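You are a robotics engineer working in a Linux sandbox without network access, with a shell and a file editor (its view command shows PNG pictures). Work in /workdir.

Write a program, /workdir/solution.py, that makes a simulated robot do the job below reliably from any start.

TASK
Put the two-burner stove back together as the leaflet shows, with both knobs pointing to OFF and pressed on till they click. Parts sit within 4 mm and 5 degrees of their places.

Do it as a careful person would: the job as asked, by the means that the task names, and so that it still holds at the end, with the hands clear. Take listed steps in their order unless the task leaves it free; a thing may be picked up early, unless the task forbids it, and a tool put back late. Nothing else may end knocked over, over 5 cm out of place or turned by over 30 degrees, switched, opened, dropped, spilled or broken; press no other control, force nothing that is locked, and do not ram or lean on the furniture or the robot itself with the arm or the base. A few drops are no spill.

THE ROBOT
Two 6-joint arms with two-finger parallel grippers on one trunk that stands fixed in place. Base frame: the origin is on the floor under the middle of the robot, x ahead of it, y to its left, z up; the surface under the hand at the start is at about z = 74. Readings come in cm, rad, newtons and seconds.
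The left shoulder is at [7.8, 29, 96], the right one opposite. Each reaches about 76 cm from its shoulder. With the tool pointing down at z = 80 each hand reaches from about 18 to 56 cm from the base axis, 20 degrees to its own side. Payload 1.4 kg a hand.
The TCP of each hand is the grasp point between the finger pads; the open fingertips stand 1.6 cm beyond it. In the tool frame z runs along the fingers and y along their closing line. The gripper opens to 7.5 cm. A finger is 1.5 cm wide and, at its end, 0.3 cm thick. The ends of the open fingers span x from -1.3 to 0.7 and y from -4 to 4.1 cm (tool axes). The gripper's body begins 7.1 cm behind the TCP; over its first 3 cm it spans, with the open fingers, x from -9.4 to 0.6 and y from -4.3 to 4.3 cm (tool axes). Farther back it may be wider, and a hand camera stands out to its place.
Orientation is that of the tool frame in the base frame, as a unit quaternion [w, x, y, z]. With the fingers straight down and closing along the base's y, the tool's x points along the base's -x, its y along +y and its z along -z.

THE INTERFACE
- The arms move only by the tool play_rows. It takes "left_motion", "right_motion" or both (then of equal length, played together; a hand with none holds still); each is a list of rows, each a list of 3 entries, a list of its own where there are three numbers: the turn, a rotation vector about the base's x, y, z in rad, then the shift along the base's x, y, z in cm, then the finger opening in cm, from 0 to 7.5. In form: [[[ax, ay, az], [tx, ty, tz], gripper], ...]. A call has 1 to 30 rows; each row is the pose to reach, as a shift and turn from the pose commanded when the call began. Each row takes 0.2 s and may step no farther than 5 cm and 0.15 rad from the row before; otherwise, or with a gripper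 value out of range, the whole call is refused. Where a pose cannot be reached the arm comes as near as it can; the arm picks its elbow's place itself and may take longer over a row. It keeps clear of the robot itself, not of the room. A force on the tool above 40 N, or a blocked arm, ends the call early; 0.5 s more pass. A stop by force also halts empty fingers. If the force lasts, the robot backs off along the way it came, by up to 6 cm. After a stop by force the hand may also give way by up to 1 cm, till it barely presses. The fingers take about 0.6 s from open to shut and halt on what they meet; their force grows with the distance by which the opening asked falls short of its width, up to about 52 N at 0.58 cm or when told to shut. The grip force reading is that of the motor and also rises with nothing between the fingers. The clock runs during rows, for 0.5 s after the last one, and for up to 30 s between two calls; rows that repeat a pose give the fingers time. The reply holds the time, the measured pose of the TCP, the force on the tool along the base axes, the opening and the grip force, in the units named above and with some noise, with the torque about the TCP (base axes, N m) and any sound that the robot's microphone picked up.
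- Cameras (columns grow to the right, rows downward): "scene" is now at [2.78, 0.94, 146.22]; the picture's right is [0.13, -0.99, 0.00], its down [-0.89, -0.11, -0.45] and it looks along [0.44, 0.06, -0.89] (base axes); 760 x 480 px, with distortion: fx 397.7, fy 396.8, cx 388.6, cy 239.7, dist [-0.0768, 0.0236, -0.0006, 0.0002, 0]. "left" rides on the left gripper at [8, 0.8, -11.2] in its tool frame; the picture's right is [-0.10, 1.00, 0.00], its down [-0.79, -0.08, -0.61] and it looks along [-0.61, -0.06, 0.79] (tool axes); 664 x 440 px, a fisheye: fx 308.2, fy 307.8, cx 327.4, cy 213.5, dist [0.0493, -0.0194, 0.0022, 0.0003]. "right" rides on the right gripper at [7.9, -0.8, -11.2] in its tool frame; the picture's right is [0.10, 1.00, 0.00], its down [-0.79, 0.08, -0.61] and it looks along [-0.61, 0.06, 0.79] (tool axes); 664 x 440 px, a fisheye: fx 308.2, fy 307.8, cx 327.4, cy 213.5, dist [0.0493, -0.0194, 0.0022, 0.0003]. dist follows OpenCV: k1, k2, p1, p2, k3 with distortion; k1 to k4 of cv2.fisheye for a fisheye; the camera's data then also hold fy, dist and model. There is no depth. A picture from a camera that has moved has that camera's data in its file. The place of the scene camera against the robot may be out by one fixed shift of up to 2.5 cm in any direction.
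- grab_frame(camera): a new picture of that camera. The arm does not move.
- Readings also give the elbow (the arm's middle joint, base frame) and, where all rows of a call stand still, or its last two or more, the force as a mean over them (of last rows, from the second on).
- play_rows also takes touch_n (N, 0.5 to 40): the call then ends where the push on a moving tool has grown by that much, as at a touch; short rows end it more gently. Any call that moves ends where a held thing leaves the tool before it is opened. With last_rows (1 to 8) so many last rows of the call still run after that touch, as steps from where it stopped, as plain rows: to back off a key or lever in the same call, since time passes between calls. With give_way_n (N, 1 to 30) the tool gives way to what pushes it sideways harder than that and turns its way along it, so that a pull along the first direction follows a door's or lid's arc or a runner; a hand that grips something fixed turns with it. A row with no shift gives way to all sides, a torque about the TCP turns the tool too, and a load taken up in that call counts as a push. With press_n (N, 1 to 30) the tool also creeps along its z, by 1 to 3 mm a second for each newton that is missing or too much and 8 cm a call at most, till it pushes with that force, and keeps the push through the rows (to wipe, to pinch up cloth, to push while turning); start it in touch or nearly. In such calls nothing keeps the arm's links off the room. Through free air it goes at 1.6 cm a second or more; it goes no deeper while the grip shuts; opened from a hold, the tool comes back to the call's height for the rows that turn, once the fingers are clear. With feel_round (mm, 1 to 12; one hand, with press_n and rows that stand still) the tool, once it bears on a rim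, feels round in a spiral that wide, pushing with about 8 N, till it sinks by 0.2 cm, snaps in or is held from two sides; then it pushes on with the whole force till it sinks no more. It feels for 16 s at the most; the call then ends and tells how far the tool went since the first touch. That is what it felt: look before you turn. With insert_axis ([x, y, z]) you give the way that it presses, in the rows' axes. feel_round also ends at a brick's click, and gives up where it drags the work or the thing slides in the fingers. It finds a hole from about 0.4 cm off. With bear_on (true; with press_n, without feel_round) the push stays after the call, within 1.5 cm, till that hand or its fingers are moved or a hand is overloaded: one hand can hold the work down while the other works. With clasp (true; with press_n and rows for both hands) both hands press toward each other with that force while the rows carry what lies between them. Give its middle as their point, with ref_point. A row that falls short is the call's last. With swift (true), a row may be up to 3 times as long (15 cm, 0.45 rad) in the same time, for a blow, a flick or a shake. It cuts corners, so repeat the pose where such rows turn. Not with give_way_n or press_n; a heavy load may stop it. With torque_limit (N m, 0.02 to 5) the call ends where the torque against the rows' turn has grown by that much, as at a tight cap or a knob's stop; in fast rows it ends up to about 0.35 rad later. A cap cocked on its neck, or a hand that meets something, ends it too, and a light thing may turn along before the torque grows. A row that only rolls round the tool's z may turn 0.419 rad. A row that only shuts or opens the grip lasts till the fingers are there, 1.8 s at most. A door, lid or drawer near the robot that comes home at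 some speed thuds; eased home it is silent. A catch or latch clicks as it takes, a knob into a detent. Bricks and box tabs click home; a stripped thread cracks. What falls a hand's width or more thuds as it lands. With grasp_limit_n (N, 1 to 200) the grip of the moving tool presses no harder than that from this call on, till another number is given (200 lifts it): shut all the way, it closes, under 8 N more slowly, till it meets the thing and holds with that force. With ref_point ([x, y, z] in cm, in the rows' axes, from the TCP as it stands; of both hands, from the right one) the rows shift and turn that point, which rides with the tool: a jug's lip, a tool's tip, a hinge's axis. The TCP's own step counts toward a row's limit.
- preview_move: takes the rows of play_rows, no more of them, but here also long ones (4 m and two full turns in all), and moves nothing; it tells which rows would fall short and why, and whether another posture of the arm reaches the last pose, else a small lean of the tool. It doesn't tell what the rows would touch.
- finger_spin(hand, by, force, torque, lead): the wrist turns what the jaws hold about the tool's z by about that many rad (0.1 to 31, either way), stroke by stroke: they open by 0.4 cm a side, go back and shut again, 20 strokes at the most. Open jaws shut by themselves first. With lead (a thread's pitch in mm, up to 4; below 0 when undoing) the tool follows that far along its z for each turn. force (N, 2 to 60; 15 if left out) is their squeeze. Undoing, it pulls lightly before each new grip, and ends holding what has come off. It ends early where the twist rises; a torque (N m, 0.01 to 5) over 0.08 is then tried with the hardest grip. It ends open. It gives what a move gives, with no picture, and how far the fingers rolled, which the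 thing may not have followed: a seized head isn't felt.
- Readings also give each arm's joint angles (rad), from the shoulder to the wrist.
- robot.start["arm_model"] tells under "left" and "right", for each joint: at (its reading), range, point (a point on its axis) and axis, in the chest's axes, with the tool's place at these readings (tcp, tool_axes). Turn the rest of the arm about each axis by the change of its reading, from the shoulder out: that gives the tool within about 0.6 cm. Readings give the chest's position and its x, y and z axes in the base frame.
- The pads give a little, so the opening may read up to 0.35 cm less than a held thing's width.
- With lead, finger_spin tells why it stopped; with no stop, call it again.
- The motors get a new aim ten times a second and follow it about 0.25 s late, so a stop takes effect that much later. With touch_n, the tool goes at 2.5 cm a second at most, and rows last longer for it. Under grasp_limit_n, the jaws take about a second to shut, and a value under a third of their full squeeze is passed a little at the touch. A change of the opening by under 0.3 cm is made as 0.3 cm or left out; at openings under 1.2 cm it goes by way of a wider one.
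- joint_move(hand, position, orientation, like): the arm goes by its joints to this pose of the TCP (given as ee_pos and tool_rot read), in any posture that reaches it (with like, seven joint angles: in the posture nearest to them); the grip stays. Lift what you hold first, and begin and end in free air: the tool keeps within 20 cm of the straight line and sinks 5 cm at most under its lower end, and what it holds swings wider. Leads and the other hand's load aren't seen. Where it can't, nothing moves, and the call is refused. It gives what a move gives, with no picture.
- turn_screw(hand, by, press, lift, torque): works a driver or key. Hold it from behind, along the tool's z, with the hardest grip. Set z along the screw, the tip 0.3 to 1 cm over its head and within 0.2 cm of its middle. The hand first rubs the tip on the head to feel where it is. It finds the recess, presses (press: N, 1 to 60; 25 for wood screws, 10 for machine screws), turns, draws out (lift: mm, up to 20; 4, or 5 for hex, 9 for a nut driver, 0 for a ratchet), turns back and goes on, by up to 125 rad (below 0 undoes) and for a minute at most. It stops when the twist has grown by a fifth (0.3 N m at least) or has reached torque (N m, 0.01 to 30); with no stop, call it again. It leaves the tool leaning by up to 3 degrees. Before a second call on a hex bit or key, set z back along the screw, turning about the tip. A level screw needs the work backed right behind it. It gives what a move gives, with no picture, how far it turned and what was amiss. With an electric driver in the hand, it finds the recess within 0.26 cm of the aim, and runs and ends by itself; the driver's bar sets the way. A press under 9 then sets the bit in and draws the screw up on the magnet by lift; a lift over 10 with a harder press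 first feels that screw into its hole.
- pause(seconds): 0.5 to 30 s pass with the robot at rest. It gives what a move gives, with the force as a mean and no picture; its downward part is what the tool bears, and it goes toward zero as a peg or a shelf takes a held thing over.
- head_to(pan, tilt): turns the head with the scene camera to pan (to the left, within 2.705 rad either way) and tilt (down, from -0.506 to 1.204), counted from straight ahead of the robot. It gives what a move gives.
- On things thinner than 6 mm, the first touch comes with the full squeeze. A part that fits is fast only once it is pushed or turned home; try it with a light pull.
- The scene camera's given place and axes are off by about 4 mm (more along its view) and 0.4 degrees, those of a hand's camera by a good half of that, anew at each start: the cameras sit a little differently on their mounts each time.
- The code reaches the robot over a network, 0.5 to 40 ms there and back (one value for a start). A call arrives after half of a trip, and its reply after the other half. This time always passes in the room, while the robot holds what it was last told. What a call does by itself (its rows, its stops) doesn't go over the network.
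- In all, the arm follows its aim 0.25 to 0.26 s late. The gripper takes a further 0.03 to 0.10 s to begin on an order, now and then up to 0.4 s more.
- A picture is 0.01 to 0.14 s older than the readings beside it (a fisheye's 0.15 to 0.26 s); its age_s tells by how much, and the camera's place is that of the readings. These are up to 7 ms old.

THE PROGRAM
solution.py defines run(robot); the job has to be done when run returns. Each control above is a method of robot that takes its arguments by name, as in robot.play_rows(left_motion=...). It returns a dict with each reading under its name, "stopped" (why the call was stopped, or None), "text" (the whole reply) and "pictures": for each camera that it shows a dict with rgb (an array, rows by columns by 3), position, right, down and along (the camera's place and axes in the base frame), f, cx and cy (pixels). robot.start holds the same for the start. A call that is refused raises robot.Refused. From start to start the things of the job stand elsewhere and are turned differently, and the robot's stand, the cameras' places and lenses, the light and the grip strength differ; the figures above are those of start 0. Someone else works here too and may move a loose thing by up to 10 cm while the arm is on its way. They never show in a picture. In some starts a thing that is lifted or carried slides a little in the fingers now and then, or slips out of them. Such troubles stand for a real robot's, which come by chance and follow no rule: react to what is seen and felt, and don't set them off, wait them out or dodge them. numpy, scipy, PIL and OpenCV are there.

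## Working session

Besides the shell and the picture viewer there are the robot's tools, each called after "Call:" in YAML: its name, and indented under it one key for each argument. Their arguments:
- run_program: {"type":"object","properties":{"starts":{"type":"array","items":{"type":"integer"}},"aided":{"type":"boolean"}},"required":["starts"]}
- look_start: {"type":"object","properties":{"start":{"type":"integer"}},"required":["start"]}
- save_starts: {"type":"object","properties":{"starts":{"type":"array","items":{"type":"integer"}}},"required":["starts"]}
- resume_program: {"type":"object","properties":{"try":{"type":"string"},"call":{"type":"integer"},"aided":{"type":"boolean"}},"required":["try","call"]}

Start 0 reads:
time_s: 0.0
left_ee_pos: [30.04, 14.78, 102.33]
left_tool_rot: [0.002, 0.002, 1.0, 0.002]
left_contact_force: [-0.3, -0.3, -0.3]
left_ft_torque: [-0.01, -0.01, 0.0]
left_gripper_width: 7.5
left_finger_force: 0.1
left_joint angles: [0.494, 0.208, 0.0, 1.422, 1.51, 1.576, 0.49]
left_elbow: [12.49, 26.49, 121.82]
right_ee_pos: [26.95, -5.3, 98.82]
right_tool_rot: [0.003, -0.002, 1.0, 0.001]
right_contact_force: [0.3, -0.2, -0.6]
right_ft_torque: [0.0, 0.01, 0.01]
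right_gripper_width: 7.5
right_finger_force: 0.1
right_joint angles: [0.775, 0.311, 0.0, 1.431, 1.395, 1.573, 0.771]
right_elbow: [13.2, -22.9, 121.11]
chest position: [0.01, -0.0, 95.99]
chest axes: [[1.0, 0.0004, 0.0], [-0.0004, 1.0, 0.0], [0.0, 0.0, 1.0]]
head pan, tilt: [0.126, 1.107]
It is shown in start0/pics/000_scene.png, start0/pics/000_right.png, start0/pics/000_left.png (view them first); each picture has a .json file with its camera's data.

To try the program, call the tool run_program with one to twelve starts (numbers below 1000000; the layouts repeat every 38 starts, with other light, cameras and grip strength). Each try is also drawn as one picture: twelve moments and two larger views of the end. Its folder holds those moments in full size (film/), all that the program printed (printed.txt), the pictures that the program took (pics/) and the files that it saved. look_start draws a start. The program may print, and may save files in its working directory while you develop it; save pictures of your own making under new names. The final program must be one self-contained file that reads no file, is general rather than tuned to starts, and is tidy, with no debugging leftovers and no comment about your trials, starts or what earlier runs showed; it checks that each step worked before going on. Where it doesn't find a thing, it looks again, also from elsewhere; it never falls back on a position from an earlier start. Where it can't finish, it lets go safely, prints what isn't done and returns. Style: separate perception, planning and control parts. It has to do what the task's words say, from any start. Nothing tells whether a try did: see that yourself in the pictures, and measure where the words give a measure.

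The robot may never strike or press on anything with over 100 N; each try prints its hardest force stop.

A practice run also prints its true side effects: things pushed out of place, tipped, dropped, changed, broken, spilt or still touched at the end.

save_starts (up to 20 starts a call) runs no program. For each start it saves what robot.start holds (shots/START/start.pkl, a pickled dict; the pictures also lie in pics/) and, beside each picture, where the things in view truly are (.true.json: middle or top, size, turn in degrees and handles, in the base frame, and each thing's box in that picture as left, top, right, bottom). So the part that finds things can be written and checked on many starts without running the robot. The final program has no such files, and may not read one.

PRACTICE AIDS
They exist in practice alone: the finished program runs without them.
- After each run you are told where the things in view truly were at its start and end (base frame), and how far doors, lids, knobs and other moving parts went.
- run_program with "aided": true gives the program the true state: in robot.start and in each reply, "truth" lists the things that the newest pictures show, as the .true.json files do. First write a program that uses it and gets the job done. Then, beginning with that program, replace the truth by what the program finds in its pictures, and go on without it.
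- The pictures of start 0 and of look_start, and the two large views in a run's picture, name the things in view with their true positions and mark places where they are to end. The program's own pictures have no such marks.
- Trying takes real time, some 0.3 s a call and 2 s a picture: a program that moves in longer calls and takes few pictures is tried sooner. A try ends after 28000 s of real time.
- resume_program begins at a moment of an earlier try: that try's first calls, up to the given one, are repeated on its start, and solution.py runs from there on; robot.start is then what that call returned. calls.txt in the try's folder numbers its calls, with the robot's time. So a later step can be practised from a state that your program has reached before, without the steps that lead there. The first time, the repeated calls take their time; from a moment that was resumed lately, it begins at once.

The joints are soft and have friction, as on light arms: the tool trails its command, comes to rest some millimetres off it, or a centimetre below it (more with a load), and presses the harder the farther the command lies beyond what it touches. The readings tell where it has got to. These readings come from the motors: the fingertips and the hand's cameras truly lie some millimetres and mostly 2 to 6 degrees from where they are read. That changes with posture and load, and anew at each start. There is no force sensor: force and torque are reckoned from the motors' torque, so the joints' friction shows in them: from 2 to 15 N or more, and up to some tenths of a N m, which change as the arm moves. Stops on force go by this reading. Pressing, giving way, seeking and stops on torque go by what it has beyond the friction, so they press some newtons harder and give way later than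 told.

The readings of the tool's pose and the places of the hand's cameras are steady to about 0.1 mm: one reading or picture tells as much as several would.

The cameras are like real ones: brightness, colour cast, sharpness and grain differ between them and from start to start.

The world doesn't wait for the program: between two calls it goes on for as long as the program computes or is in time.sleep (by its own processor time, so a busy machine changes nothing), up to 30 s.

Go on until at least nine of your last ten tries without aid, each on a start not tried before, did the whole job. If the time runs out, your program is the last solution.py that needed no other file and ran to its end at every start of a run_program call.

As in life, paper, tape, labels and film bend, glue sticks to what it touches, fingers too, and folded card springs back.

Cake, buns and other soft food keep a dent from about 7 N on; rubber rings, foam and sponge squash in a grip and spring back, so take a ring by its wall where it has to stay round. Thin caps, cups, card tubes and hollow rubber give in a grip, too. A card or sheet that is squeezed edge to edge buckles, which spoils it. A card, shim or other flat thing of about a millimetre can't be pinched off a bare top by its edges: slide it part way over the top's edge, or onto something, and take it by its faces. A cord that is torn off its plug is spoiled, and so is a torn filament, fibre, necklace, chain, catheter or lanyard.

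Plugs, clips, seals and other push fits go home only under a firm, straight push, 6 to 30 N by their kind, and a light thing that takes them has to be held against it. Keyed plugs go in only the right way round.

```bash
cd /workdir; ls -laR . | head -50; cat start0/pics/*.json; nproc; free -g; python3 -c "import cv2, scipy, numpy; print(cv2.__version__, scipy.__version__, numpy.__version__)"; pip list 2>/dev/null
```

```text
.:
total 16
drwxr-xr-x  4 agent agent 4096 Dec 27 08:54 .
drwxr-xr-x 22 root  root  4096 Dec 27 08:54 ..
drwxr-xr-x  2 agent agent 4096 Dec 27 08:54 pics
drwxr-xr-x  3 agent agent 4096 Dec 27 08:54 start0

./pics:
total 8
drwxr-xr-x 2 agent agent 4096 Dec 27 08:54 .
drwxr-xr-x 4 agent agent 4096 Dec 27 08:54 ..

./start0:
total 12
drwxr-xr-x 3 agent agent 4096 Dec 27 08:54 .
drwxr-xr-x 4 agent agent 4096 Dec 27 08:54 ..
drwxr-xr-x 2 agent agent 4096 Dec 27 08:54 pics

./start0/pics:
total 1288
drwxr-xr-x 2 agent agent   4096 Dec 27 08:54 .
drwxr-xr-x 3 agent agent   4096 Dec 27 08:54 ..
-rw-r--r-- 1 agent agent    271 Jan  1  1970 000_left.json
-rw-r--r-- 1 agent agent 380965 Jan  1  1970 000_left.png
-rw-r--r-- 1 agent agent    271 Jan  1  1970 000_right.json
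-rw-r--r-- 1 agent agent 420219 Jan  1  1970 000_right.png
-rw-r--r-- 1 agent agent    272 Jan  1  1970 000_scene.json
-rw-r--r-- 1 agent agent 489703 Jan  1  1970 000_scene.png
{"position": [22.14, 15.56, 113.44], "right": [0.1024, 0.9947, 0.004], "down": [0.7852, -0.0832, 0.6136], "along": [0.6107, -0.0598, -0.7896], "f": 308.2, "cx": 327.4, "cy": 213.5, "fy": 307.8, "dist": [0.0493, -0.0194, 0.0022, 0.0003], "model": "fisheye", "age_s": 0.19}{"position": [18.8, -6.08, 109.95], "right": [-0.1003, 0.9949, 0.0021], "down": [0.7836, 0.0776, 0.6164], "along": [0.6132, 0.0634, -0.7874], "f": 308.2, "cx": 327.4, "cy": 213.5, "fy": 307.8, "dist": [0.0493, -0.0194, 0.0022, 0.0003], "model": "fisheye", "age_s": 0.176}{"position": [2.78, 0.94, 146.22], "right": [0.1266, -0.992, 0.0], "down": [-0.8869, -0.1132, -0.4479], "along": [0.4443, 0.0567, -0.8941], "f": 397.7, "cx": 388.6, "cy": 239.7, "fy": 396.8, "dist": [-0.0768, 0.0236, -0.0006, 0.0002, 0], "model": "radial", "age_s": 0.051}2
               total        used        free      shared  buff/cache   available
Mem:               3           0           3           0           0           3
Swap:              0           0           0
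4.12.0 1.16.1 2.3.5
```

View /workdir/start0/pics/000_scene.png

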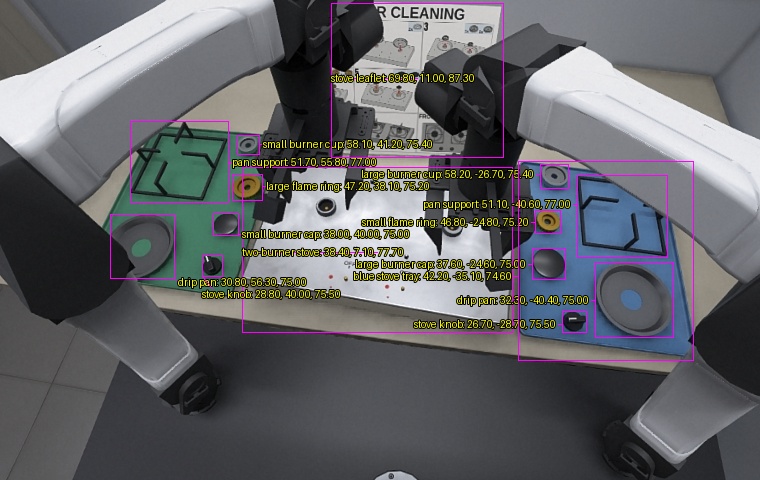

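View /workdir/start0/pics/000_right.png

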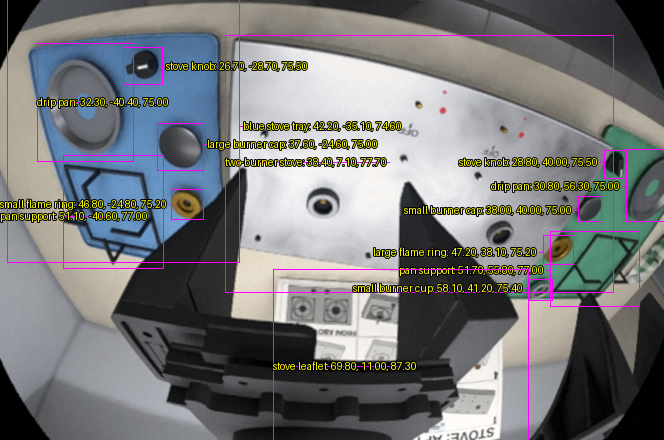

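View /workdir/start0/pics/000_left.png

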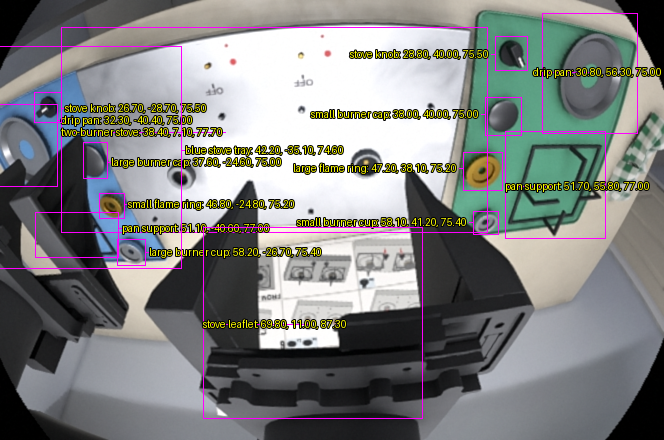

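Call:
save_starts:
  starts: [0,1,2,3,4,5,6,7,8,9,10,11]

```text
shots/0: start.pkl, pics/000_scene.true.json, pics/000_right.true.json, pics/000_left.true.json
shots/1: start.pkl, pics/000_scene.true.json, pics/000_right.true.json, pics/000_left.true.json
shots/2: start.pkl, pics/000_scene.true.json, pics/000_right.true.json, pics/000_left.true.json
shots/3: start.pkl, pics/000_scene.true.json, pics/000_right.true.json, pics/000_left.true.json
shots/4: start.pkl, pics/000_scene.true.json, pics/000_right.true.json, pics/000_left.true.json
shots/5: start.pkl, pics/000_scene.true.json, pics/000_right.true.json, pics/000_left.true.json
shots/6: start.pkl, pics/000_scene.true.json, pics/000_right.true.json, pics/000_left.true.json
shots/7: start.pkl, pics/000_scene.true.json, pics/000_right.true.json, pics/000_left.true.json
shots/8: start.pkl, pics/000_scene.true.json, pics/000_right.true.json, pics/000_left.true.json
shots/9: start.pkl, pics/000_scene.true.json, pics/000_right.true.json, pics/000_left.true.json
shots/10: start.pkl, pics/000_scene.true.json, pics/000_right.true.json, pics/000_left.true.json
shots/11: start.pkl, pics/000_scene.true.json, pics/000_right.true.json, pics/000_left.true.json
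```

```bash
cd /workdir; ls shots/0 shots/0/pics; cat shots/0/pics/000_scene.true.json; echo; python3 -c "
import pickle
d=pickle.load(open('shots/0/start.pkl','rb'))
for k,v in d.items():
    if k=='pictures':
        for c,p in v.items(): print(c,{a:(b if a!='rgb' else b.shape) for a,b in p.items()})
    else: print(k,':',v)
"
```

```text
shots/0:
pics
start.pkl

shots/0/pics:
000_left.json
000_left.png
000_left.true.json
000_right.json
000_right.png
000_right.true.json
000_scene.json
000_scene.png
000_scene.true.json
{"time_s": 0.0, "things": [{"name": "two-burner stove", "centre": [38.4, 7.1, 77.7], "size": [47.0, 28.8, 7.4], "yaw": -93.0, "tilt": 0, "foot_top_z": [74.0, 81.4], "box": [242, 167, 512, 332]}, {"name": "drip pan", "centre": [30.8, 56.3, 75.0], "size": [14.4, 14.4, 1.2], "yaw": -177.0, "tilt": 0, "foot_top_z": [74.4, 75.6], "box": [110, 214, 174, 278]}, {"name": "large burner cup", "centre": [58.2, -26.7, 75.4], "size": [5.8, 5.8, 2.1], "yaw": 15.0, "tilt": 0, "foot_top_z": [74.4, 76.5], "box": [540, 164, 568, 188]}, {"name": "large flame ring", "centre": [47.2, 38.1, 75.2], "size": [6.0, 6.0, 1.7], "yaw": 119.0, "tilt": 0, "foot_top_z": [74.4, 76.1], "box": [232, 174, 262, 200]}, {"name": "large burner cap", "centre": [37.6, -24.6, 75.0], "size": [6.2, 6.2, 1.2], "yaw": -91.0, "tilt": 0, "foot_top_z": [74.4, 75.6], "box": [532, 248, 565, 279]}, {"name": "pan support", "centre": [51.7, 55.8, 77.0], "size": [17.0, 17.0, 5.2], "yaw": -90.0, "tilt": 0, "foot_top_z": [74.4, 79.6], "box": [130, 121, 228, 202]}, {"name": "drip pan", "centre": [32.3, -40.4, 75.0], "size": [14.4, 14.4, 1.2], "yaw": -91.0, "tilt": 0, "foot_top_z": [74.4, 75.6], "box": [595, 262, 673, 337]}, {"name": "small burner cup", "centre": [58.1, 41.2, 75.4], "size": [4.6, 4.6, 2.1], "yaw":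 -5.0, "tilt": 0, "foot_top_z": [74.4, 76.5], "box": [237, 135, 259, 154]}, {"name": "small flame ring", "centre": [46.8, -24.8, 75.2], "size": [4.8, 4.8, 1.7], "yaw": -91.0, "tilt": 0, "foot_top_z": [74.4, 76.1], "box": [535, 210, 560, 233]}, {"name": "small burner cap", "centre": [38.0, 40.0, 75.0], "size": [5.0, 5.0, 1.2], "yaw": -90.0, "tilt": 0, "foot_top_z": [74.4, 75.6], "box": [213, 213, 238, 235]}, {"name": "pan support", "centre": [51.1, -40.6, 77.0], "size": [17.0, 17.0, 5.2], "yaw": -91.0, "tilt": 0, "foot_top_z": [74.4, 79.6], "box": [577, 175, 667, 257]}, {"name": "stove knob", "centre": [28.8, 40.0, 75.5], "size": [3.6, 3.4, 2.3], "yaw": -55.0, "tilt": 0, "foot_top_z": [74.4, 76.7], "box": [202, 255, 222, 276]}, {"name": "stove knob", "centre": [26.7, -28.7, 75.5], "size": [3.6, 3.4, 2.3], "yaw": 8.0, "tilt": 0, "foot_top_z": [74.4, 76.7], "box": [562, 311, 586, 332]}, {"name": "blue stove tray", "centre": [42.2, -35.1, 74.6], "size": [32.0, 39.0, 1.2], "yaw": -91.0, "tilt": 0, "foot_top_z": [74.0, 75.2], "box": [518, 161, 693, 360]}, {"name": "stove leaflet", "centre": [69.8, 11.0, 87.3], "size": [42.0, 19.3, 26.5], "yaw": -85.0, "tilt": 0, "foot_top_z": [74.0, 100.5], "box": [331, 3, 503, 157]}]}
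stopped : None
text : time_s: 0.0
left_ee_pos: [30.04, 14.78, 102.33]
left_tool_rot: [0.002, 0.002, 1.0, 0.002]
left_contact_force: [-0.3, -0.3, -0.3]
left_ft_torque: [-0.01, -0.01, 0.0]
left_gripper_width: 7.5
left_finger_force: 0.1
left_joint angles: [0.494, 0.208, 0.0, 1.422, 1.51, 1.576, 0.49]
left_elbow: [12.49, 26.49, 121.82]
right_ee_pos: [26.95, -5.3, 98.82]
right_tool_rot: [0.003, -0.002, 1.0, 0.001]
right_contact_force: [0.3, -0.2, -0.6]
right_ft_torque: [0.0, 0.01, 0.01]
right_gripper_width: 7.5
right_finger_force: 0.1
right_joint angles: [0.775, 0.311, 0.0, 1.431, 1.395, 1.573, 0.771]
right_elbow: [13.2, -22.9, 121.11]
chest position: [0.01, -0.0, 95.99]
chest axes: [[1.0, 0.0004, 0.0], [-0.0004, 1.0, 0.0], [0.0, 0.0, 1.0]]
head pan, tilt: [0.126, 1.107]
time_s : 0.0
left_ee_pos : [30.04, 14.78, 102.33]
left_tool_rot : [0.002, 0.002, 1.0, 0.002]
left_contact_force : [-0.3, -0.3, -0.3]
left_ft_torque : [-0.01, -0.01, 0.0]
left_gripper_width : 7.5
left_finger_force : 0.1
left_joint angles : [0.494, 0.208, 0.0, 1.422, 1.51, 1.576, 0.49]
left_elbow : [12.49, 26.49, 121.82]
right_ee_pos : [26.95, -5.3, 98.82]
right_tool_rot : [0.003, -0.002, 1.0, 0.001]
right_contact_force : [0.3, -0.2, -0.6]
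right_ft_torque : [0.0, 0.01, 0.01]
right_gripper_width : 7.5
right_finger_force : 0.1
right_joint angles : [0.775, 0.311, 0.0, 1.431, 1.395, 1.573, 0.771]
right_elbow : [13.2, -22.9, 121.11]
chest position : [0.01, -0.0, 95.99]
chest axes : [[1.0, 0.0004, 0.0], [-0.0004, 1.0, 0.0], [0.0, 0.0, 1.0]]
head pan, tilt : [0.126, 1.107]
scene {'position': array([  2.78,   0.94, 146.22]), 'right': array([ 0.1266, -0.992 ,  0.    ]), 'down': array([-0.8869, -0.1132, -0.4479]), 'along': array([ 0.4443,  0.0567, -0.8941]), 'f': 397.7, 'cx': 388.6, 'cy': 239.7, 'fy': 396.8, 'dist': array([-0.0768,  0.0236, -0.0006,  0.0002,  0.    ]), 'model': 'radial', 'age_s': 0.051, 'rgb': (480, 760, 3)}
right {'position': array([ 18.8 ,  -6.08, 109.95]), 'right': array([-0.1003,  0.9949,  0.0021]), 'down': array([0.7836, 0.0776, 0.6164]), 'along': array([ 0.6132,  0.0634, -0.7874]), 'f': 308.2, 'cx': 327.4, 'cy': 213.5, 'fy': 307.8, 'dist': array([ 0.0493, -0.0194,  0.0022,  0.0003]), 'model': 'fisheye', 'age_s': 0.176, 'rgb': (440, 664, 3)}
left {'position': array([ 22.14,  15.56, 113.44]), 'right': array([0.1024, 0.9947, 0.004 ]), 'down': array([ 0.7852, -0.0832,  0.6136]), 'along': array([ 0.6107, -0.0598, -0.7896]), 'f': 308.2, 'cx': 327.4, 'cy': 213.5, 'fy': 307.8, 'dist': array([ 0.0493, -0.0194,  0.0022,  0.0003]), 'model': 'fisheye', 'age_s': 0.19, 'rgb': (440, 664, 3)}
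arm_model : {'left': {'at': [0.49445, 0.20752, 0.0, 1.42244, 1.51023, 1.57568, 0.49009], 'range': [[-2.58309, 3.01942], [-1.53589, 2.05949], [0.0, 0.0], [0.03491, 3.05433], [-1.53589, 1.53589], [0.03491, 3.10669], [-2.05949, 2.05949]], 'point': [[6.0, 30.0, -4.09], [7.76, 29.05, 0.0], [7.76, 29.05, 0.0], [12.55, 26.47, 25.83], [34.39, 14.7, 30.38], [37.87, 12.82, 22.98], [34.41, 14.71, 19.45]], 'axis': [[0.0, 0.0, -1.0], [0.4745, 0.8803, 0.0], [0.0, 0.0, 0.0], [0.4745, 0.8803, 0.0], [0.4745, 0.8803, 0.0], [0.8803, -0.4745, 0.0014], [-0.0036, -0.0036, 1.0]], 'slides': [False, False, False, False, False, False, False], 'tcp': [30.06, 14.77, 6.33], 'tool_axes': [[-1.0, 0.0043, -0.0036], [0.0042, 1.0, 0.0036], [0.0036, 0.0036, -1.0]]}, 'right': {'at': [0.77423, 0.31084, 0.0, 1.43065, 1.39399, 1.57341, 0.77074], 'range': [[-2.58309, 3.01942], [-1.53589, 2.05949], [0.0, 0.0], [0.03491, 3.05433], [-1.53589, 1.53589], [0.03491, 3.10669], [-2.05949, 2.05949]], 'point': [[6.0, -30.0, -4.09], [7.43, -28.6, 0.0], [7.43, -28.6, 0.0], [13.2, -22.95, 25.14], [31.19, -5.36, 26.89], [34.05, -2.57, 19.51], [31.25, -5.32, 15.96]], 'axis': [[0.0, 0.0, 1.0], [-0.6992, 0.7149, 0.0], [0.0, 0.0, 0.0], [-0.6992, 0.7149, 0.0], [-0.6992, 0.7149, 0.0], [-0.7149, -0.6992, -0.0062], [0.0062, 0.0025, -1.0]], 'slides': [False, False, False, False, False, False, False], 'tcp': [26.93, -5.31, 2.83], 'tool_axes': [[-1.0, -0.0035, -0.0062], [-0.0035, 1.0, 0.0024], [0.0062, 0.0025, -1.0]]}}
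```

```bash
cd /workdir; python3 -c "
import cv2,numpy as np
ims=[cv2.imread(f'shots/{i}/pics/000_scene.png') for i in range(12)]
print([i.shape for i in ims])
ims=[cv2.resize(i,(760,480)) for i in ims]
cv2.imwrite('/tmp/a.png',np.vstack([np.hstack(ims[i:i+2]) for i in (0,2,4)]))
cv2.imwrite('/tmp/b.png',np.vstack([np.hstack(ims[i:i+2]) for i in (6,8,10)]))
"
```

```text
[(480, 760, 3), (480, 760, 3), (480, 760, 3), (480, 760, 3), (480, 760, 3), (480, 760, 3), (480, 760, 3), (480, 760, 3), (480, 760, 3), (480, 760, 3), (480, 760, 3), (480, 760, 3)]
```

View /tmp/a.png

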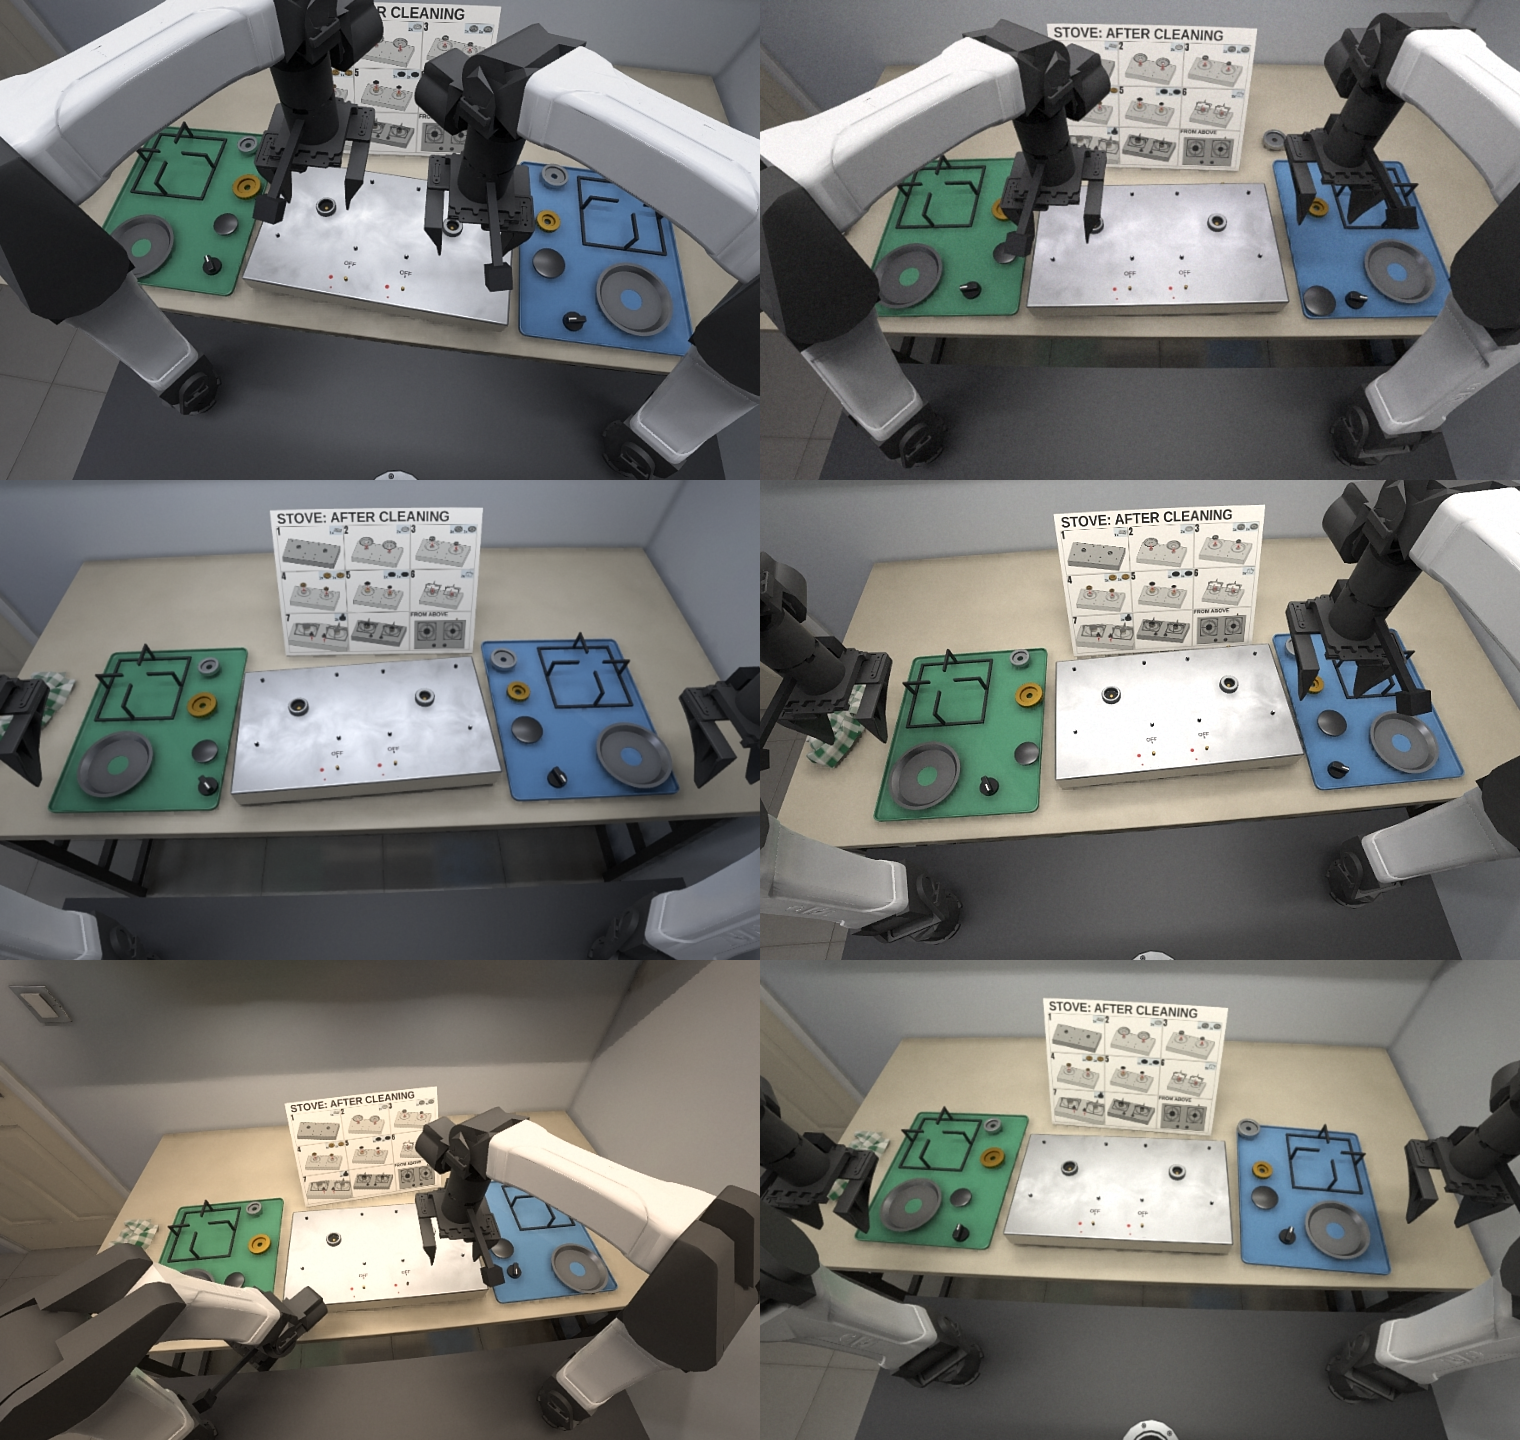

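View /tmp/b.png

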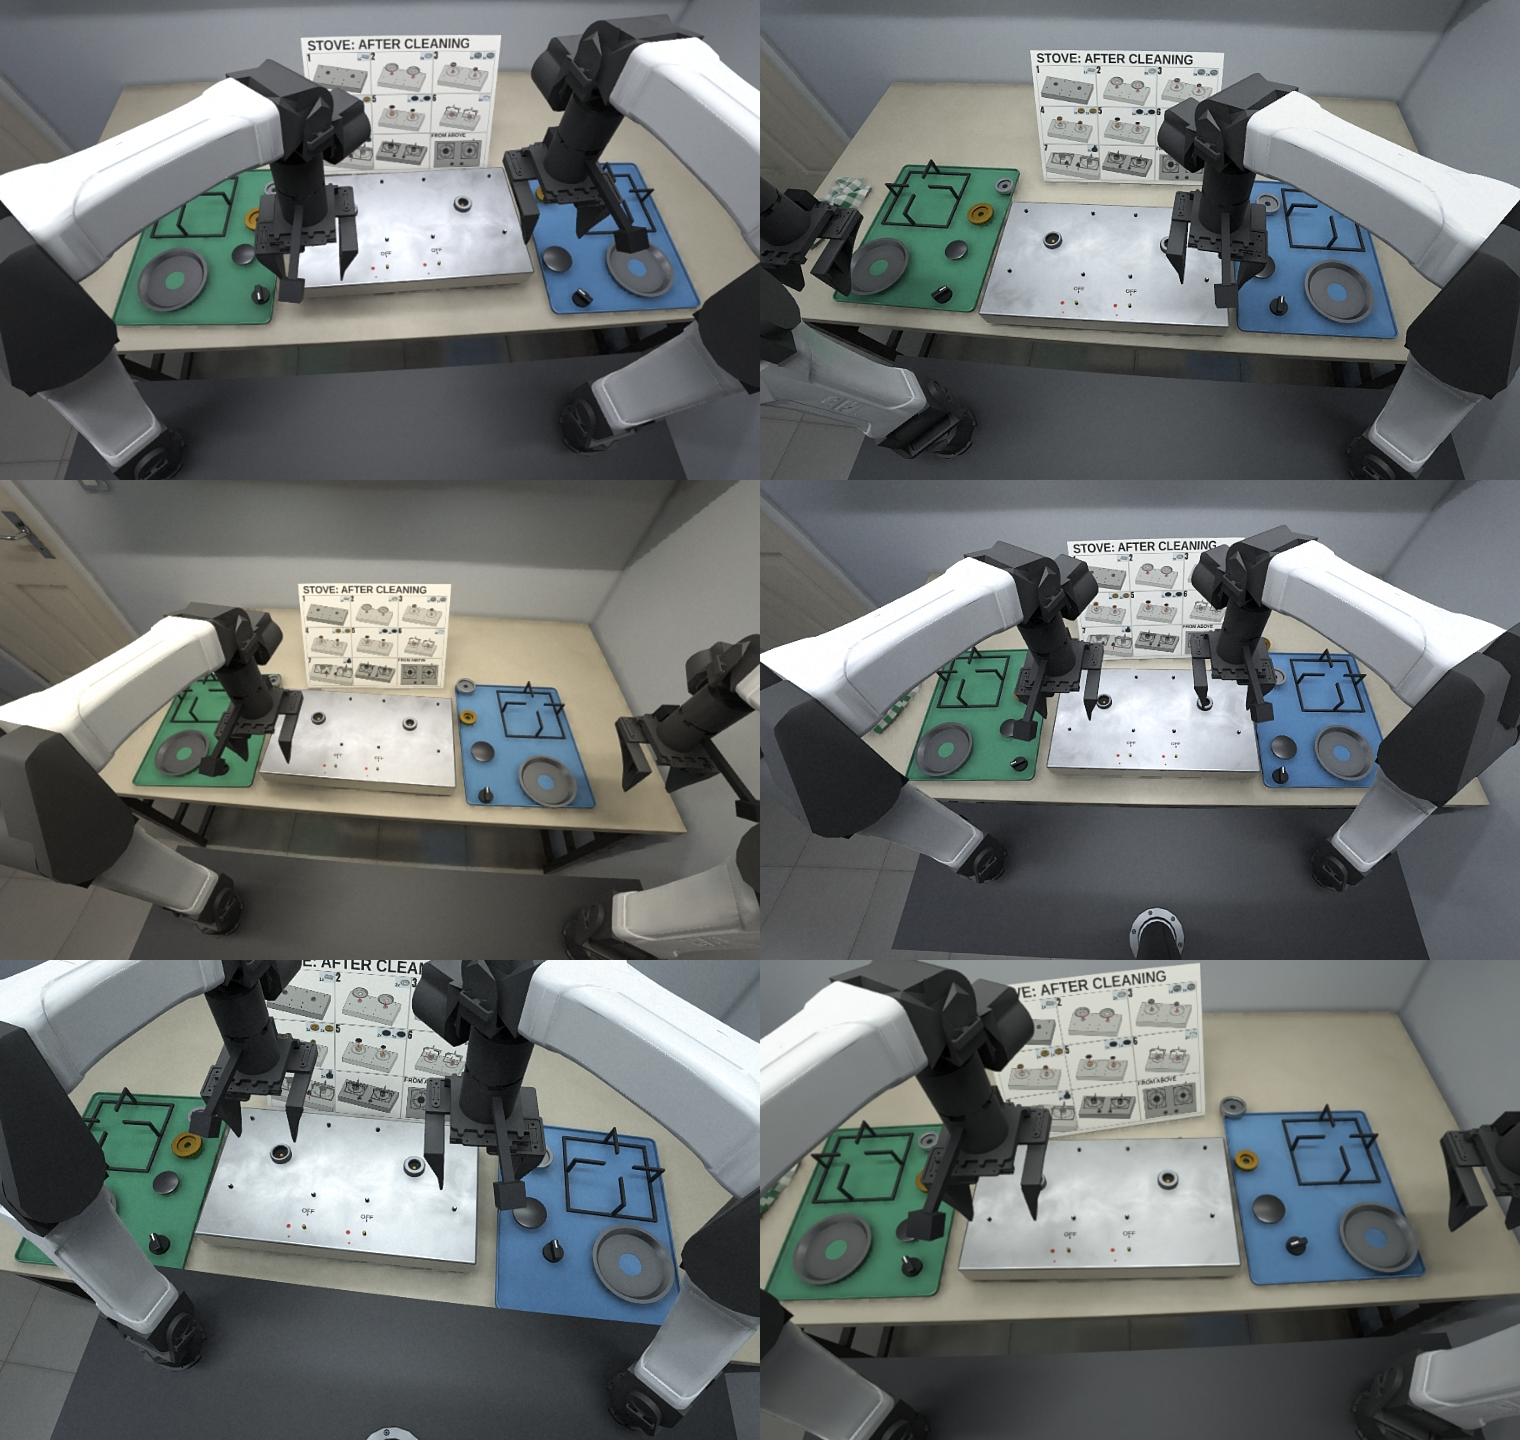

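Call:
look_start:
  start: 2

```text
time_s: 0.0
left_ee_pos: [26.54, 45.21, 102.29]
left_tool_rot: [0.0, -0.002, 1.0, 0.004]
left_contact_force: [0.7, 1.0, 0.6]
left_ft_torque: [-0.02, -0.01, 0.01]
left_gripper_width: 7.5
left_finger_force: 0.1
left_joint angles: [-0.543, 0.084, 0.0, 1.567, 1.487, 1.578, -0.539]
left_elbow: [9.58, 32.22, 122.31]
right_ee_pos: [25.46, -47.06, 98.72]
right_tool_rot: [-0.002, 0.001, 1.0, -0.004]
right_contact_force: [-0.3, -1.0, 0.5]
right_ft_torque: [0.0, -0.01, -0.04]
right_gripper_width: 7.5
right_finger_force: 0.0
right_joint angles: [-0.616, 0.079, 0.0, 1.717, 1.344, 1.58, -0.614]
right_elbow: [9.29, -32.3, 122.29]
chest position: [0.0, -0.01, 96.01]
chest axes: [[1.0, 0.0004, 0.0], [-0.0004, 1.0, 0.0], [0.0, 0.0, 1.0]]
head pan, tilt: [-0.033, 0.988]
pictures: runs/002_start2/pics/000_scene.png, runs/002_start2/pics/000_right.png, runs/002_start2/pics/000_left.png
```

```bash
cd /workdir; python3 -c "
import json,pickle,glob
for i in range(12):
    d=pickle.load(open(f'shots/{i}/start.pkl','rb'))
    p=d['pictures']['scene']
    print('==',i,d['left_ee_pos'],d['left_tool_rot'],d['right_ee_pos'],d['right_tool_rot'],p['position'],p['f'],d['head pan, tilt'],d['chest position'],d['pictures']['left']['f'],d['pictures']['left']['model'],d['pictures']['left']['rgb'].shape)
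    seen=set()
    for f in glob.glob(f'shots/{i}/pics/*.true.json'):
        for t in json.load(open(f))['things']:
            k=(t['name'],tuple(t['centre']))
            if k in seen: continue
            seen.add(k)
            if i<6: print('   ',t['name'],t['centre'],t['size'],t['yaw'],t['tilt'],{a:b for a,b in t.items() if a not in ('name','centre','size','yaw','tilt','box','foot_top_z')})
"
```

```text
== 0 [30.04, 14.78, 102.33] [0.002, 0.002, 1.0, 0.002] [26.95, -5.3, 98.82] [0.003, -0.002, 1.0, 0.001] [  2.78   0.94 146.22] 397.7 [0.126, 1.107] [0.01, -0.0, 95.99] 308.2 fisheye (440, 664, 3)
    two-burner stove [38.4, 7.1, 77.7] [47.0, 28.8, 7.4] -93.0 0 {}
    drip pan [30.8, 56.3, 75.0] [14.4, 14.4, 1.2] -177.0 0 {}
    large burner cup [58.2, -26.7, 75.4] [5.8, 5.8, 2.1] 15.0 0 {}
    large flame ring [47.2, 38.1, 75.2] [6.0, 6.0, 1.7] 119.0 0 {}
    large burner cap [37.6, -24.6, 75.0] [6.2, 6.2, 1.2] -91.0 0 {}
    pan support [51.7, 55.8, 77.0] [17.0, 17.0, 5.2] -90.0 0 {}
    drip pan [32.3, -40.4, 75.0] [14.4, 14.4, 1.2] -91.0 0 {}
    small burner cup [58.1, 41.2, 75.4] [4.6, 4.6, 2.1] -5.0 0 {}
    small flame ring [46.8, -24.8, 75.2] [4.8, 4.8, 1.7] -91.0 0 {}
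    small burner cap [38.0, 40.0, 75.0] [5.0, 5.0, 1.2] -90.0 0 {}
    pan support [51.1, -40.6, 77.0] [17.0, 17.0, 5.2] -91.0 0 {}
    stove knob [28.8, 40.0, 75.5] [3.6, 3.4, 2.3] -55.0 0 {}
    stove knob [26.7, -28.7, 75.5] [3.6, 3.4, 2.3] 8.0 0 {}
    blue stove tray [42.2, -35.1, 74.6] [32.0, 39.0, 1.2] -91.0 0 {}
    stove leaflet [69.8, 11.0, 87.3] [42.0, 19.3, 26.5] -85.0 0 {}
== 1 [31.72, 10.76, 98.82] [0.004, 0.002, 1.0, 0.0] [34.99, -27.08, 98.83] [0.002, -0.001, 1.0, 0.003] [3.4300e+00 8.0000e-02 1.4673e+02] 395.3 [0.01, 1.042] [0.01, -0.02, 96.0] 308.2 fisheye (440, 664, 3)
    two-burner stove [42.7, -2.7, 77.7] [47.0, 28.8, 7.4] -89.0 0 {}
    drip pan [35.9, 47.2, 75.0] [14.4, 14.4, 1.2] -112.0 0 {}
    large burner cup [72.7, -32.0, 75.0] [5.8, 5.8, 2.1] -88.0 0 {}
    large flame ring [51.9, 29.6, 75.2] [6.0, 6.0, 1.7] -88.0 0 {}
    large burner cap [31.1, -34.2, 75.0] [6.2, 6.2, 1.2] 14.0 0 {}
    pan support [56.0, 45.5, 77.0] [17.0, 17.0, 5.2] -88.0 0 {}
    drip pan [37.5, -52.2, 75.0] [14.4, 14.4, 1.2] -89.0 0 {}
    small burner cup [59.8, 26.6, 75.4] [4.6, 4.6, 2.1] 80.0 0 {}
    small flame ring [52.6, -38.1, 75.2] [4.8, 4.8, 1.7] 51.0 0 {}
    small burner cap [41.2, 27.9, 75.0] [5.0, 5.0, 1.2] 0.0 0 {}
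    pan support [56.3, -51.9, 77.0] [17.0, 17.0, 5.2] -89.0 0 {}
    stove knob [33.0, 33.3, 75.5] [3.6, 3.4, 2.3] 9.0 0 {}
    stove knob [31.3, -41.5, 75.5] [3.6, 3.4, 2.3] 168.0 0 {}
    blue stove tray [47.3, -46.6, 74.6] [32.0, 39.0, 1.2] -89.0 0 {}
    green stove tray [47.1, 39.9, 74.6] [32.0, 39.0, 1.2] -88.0 0 {}
== 2 [26.54, 45.21, 102.29] [0.0, -0.002, 1.0, 0.004] [25.46, -47.06, 98.72] [-0.002, 0.001, 1.0, -0.004] [  3.88  -0.27 147.17] 431.9 [-0.033, 0.988] [0.0, -0.01, 96.01] 308.2 fisheye (440, 664, 3)
    two-burner stove [49.8, 2.1, 77.7] [47.0, 28.8, 7.4] -87.0 0 {}
    drip pan [43.2, 50.0, 75.0] [14.4, 14.4, 1.2] -90.0 0 {}
    large burner cup [66.1, -28.5, 75.4] [5.8, 5.8, 2.1] 6.0 0 {}
    large flame ring [56.2, 35.5, 75.2] [6.0, 6.0, 1.7] 65.0 0 {}
    large burner cap [48.2, -30.1, 75.0] [6.2, 6.2, 1.2] -90.0 0 {}
    pan support [62.0, 49.8, 77.0] [17.0, 17.0, 5.2] -90.0 0 {}
    drip pan [41.7, -49.7, 75.1] [14.4, 14.4, 1.2] 94.0 1 {}
    small burner cup [66.3, 36.0, 75.4] [4.6, 4.6, 2.1] 81.0 0 {}
    small flame ring [57.4, -30.1, 75.2] [4.8, 4.8, 1.7] -90.0 0 {}
    small burner cap [45.4, 32.9, 75.0] [5.0, 5.0, 1.2] 25.0 0 {}
    pan support [62.0, -45.8, 77.0] [17.0, 17.0, 5.2] -90.0 0 {}
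    stove knob [38.1, 31.0, 75.5] [3.6, 3.4, 2.3] 131.0 0 {}
    stove knob [37.5, -33.7, 75.5] [3.6, 3.4, 2.3] 110.0 0 {}
    blue stove tray [53.0, -40.5, 74.6] [32.0, 39.0, 1.2] -90.0 0 {}
    green stove tray [53.0, 44.5, 74.6] [32.0, 39.0, 1.2] -90.0 0 {}
== 3 [29.92, 40.01, 98.51] [0.0, -0.003, 1.0, 0.004] [29.15, -26.6, 103.42] [0.002, -0.002, 1.0, 0.003] [  3.07  -0.54 146.44] 382.7 [-0.072, 1.079] [-0.0, -0.01, 96.01] 308.2 fisheye (440, 664, 3)
    two-burner stove [42.8, -7.8, 77.7] [47.0, 28.8, 7.4] -88.0 0 {}
    drip pan [32.5, 42.4, 75.0] [14.4, 14.4, 1.2] 76.0 0 {}
    large burner cup [57.5, -39.2, 75.4] [5.8, 5.8, 2.1] -41.0 0 {}
    large flame ring [49.2, 22.4, 75.3] [6.0, 6.0, 1.7] 72.0 2 {}
    large burner cap [37.6, -41.7, 75.0] [6.2, 6.2, 1.2] 151.0 0 {}
    pan support [52.2, 40.6, 77.0] [17.0, 17.0, 5.2] -90.0 0 {}
    drip pan [32.1, -55.9, 75.0] [14.4, 14.4, 1.2] -168.0 0 {}
    small burner cup [59.3, 25.2, 75.4] [4.6, 4.6, 2.1] -120.0 0 {}
    small flame ring [47.4, -40.1, 75.2] [4.8, 4.8, 1.7] -90.0 0 {}
    small burner cap [35.6, 22.1, 75.0] [5.0, 5.0, 1.2] 3.0 0 {}
    pan support [52.0, -55.8, 77.0] [17.0, 17.0, 5.2] -90.0 0 {}
    stove knob [29.2, 29.2, 75.5] [3.6, 3.4, 2.3] 116.0 0 {}
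    stove knob [27.3, -39.8, 75.5] [3.6, 3.4, 2.3] 153.0 0 {}
    green stove tray [43.2, 35.3, 74.6] [32.0, 39.0, 1.2] -90.0 0 {}Traceback (most recent call last):
  File "<string>", line 13, in <module>
    if i<6: print('   ',t['name'],t['centre'],t['size'],t['yaw'],t['tilt'],{a:b for a,b in t.items() if a not in ('name','centre','size','yaw','tilt','box','foot_top_z')})
                                              ~^^^^^^^^
KeyError: 'size'
```

View /workdir/runs/002_start2/pics/000_scene.png

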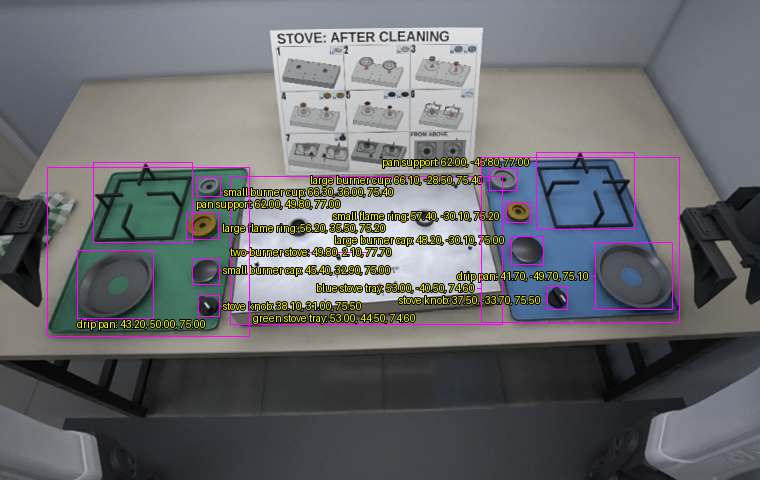

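Call:
save_starts:
  starts: [12,13,14,15,16,17,18,19,20,21,22,23,24,25]

```text
shots/12: start.pkl, pics/000_scene.true.json, pics/000_right.true.json, pics/000_left.true.json
shots/13: start.pkl, pics/000_scene.true.json, pics/000_right.true.json, pics/000_left.true.json
shots/14: start.pkl, pics/000_scene.true.json, pics/000_right.true.json, pics/000_left.true.json
shots/15: start.pkl, pics/000_scene.true.json, pics/000_right.true.json, pics/000_left.true.json
shots/16: start.pkl, pics/000_scene.true.json, pics/000_right.true.json, pics/000_left.true.json
shots/17: start.pkl, pics/000_scene.true.json, pics/000_right.true.json, pics/000_left.true.json
shots/18: start.pkl, pics/000_scene.true.json, pics/000_right.true.json, pics/000_left.true.json
shots/19: start.pkl, pics/000_scene.true.json, pics/000_right.true.json, pics/000_left.true.json
shots/20: start.pkl, pics/000_scene.true.json, pics/000_right.true.json, pics/000_left.true.json
shots/21: start.pkl, pics/000_scene.true.json, pics/000_right.true.json, pics/000_left.true.json
shots/22: start.pkl, pics/000_scene.true.json, pics/000_right.true.json, pics/000_left.true.json
shots/23: start.pkl, pics/000_scene.true.json, pics/000_right.true.json, pics/000_left.true.json
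shots/24: start.pkl, pics/000_scene.true.json, pics/000_right.true.json, pics/000_left.true.json
shots/25: start.pkl, pics/000_scene.true.json, pics/000_right.true.json, pics/000_left.true.json
```

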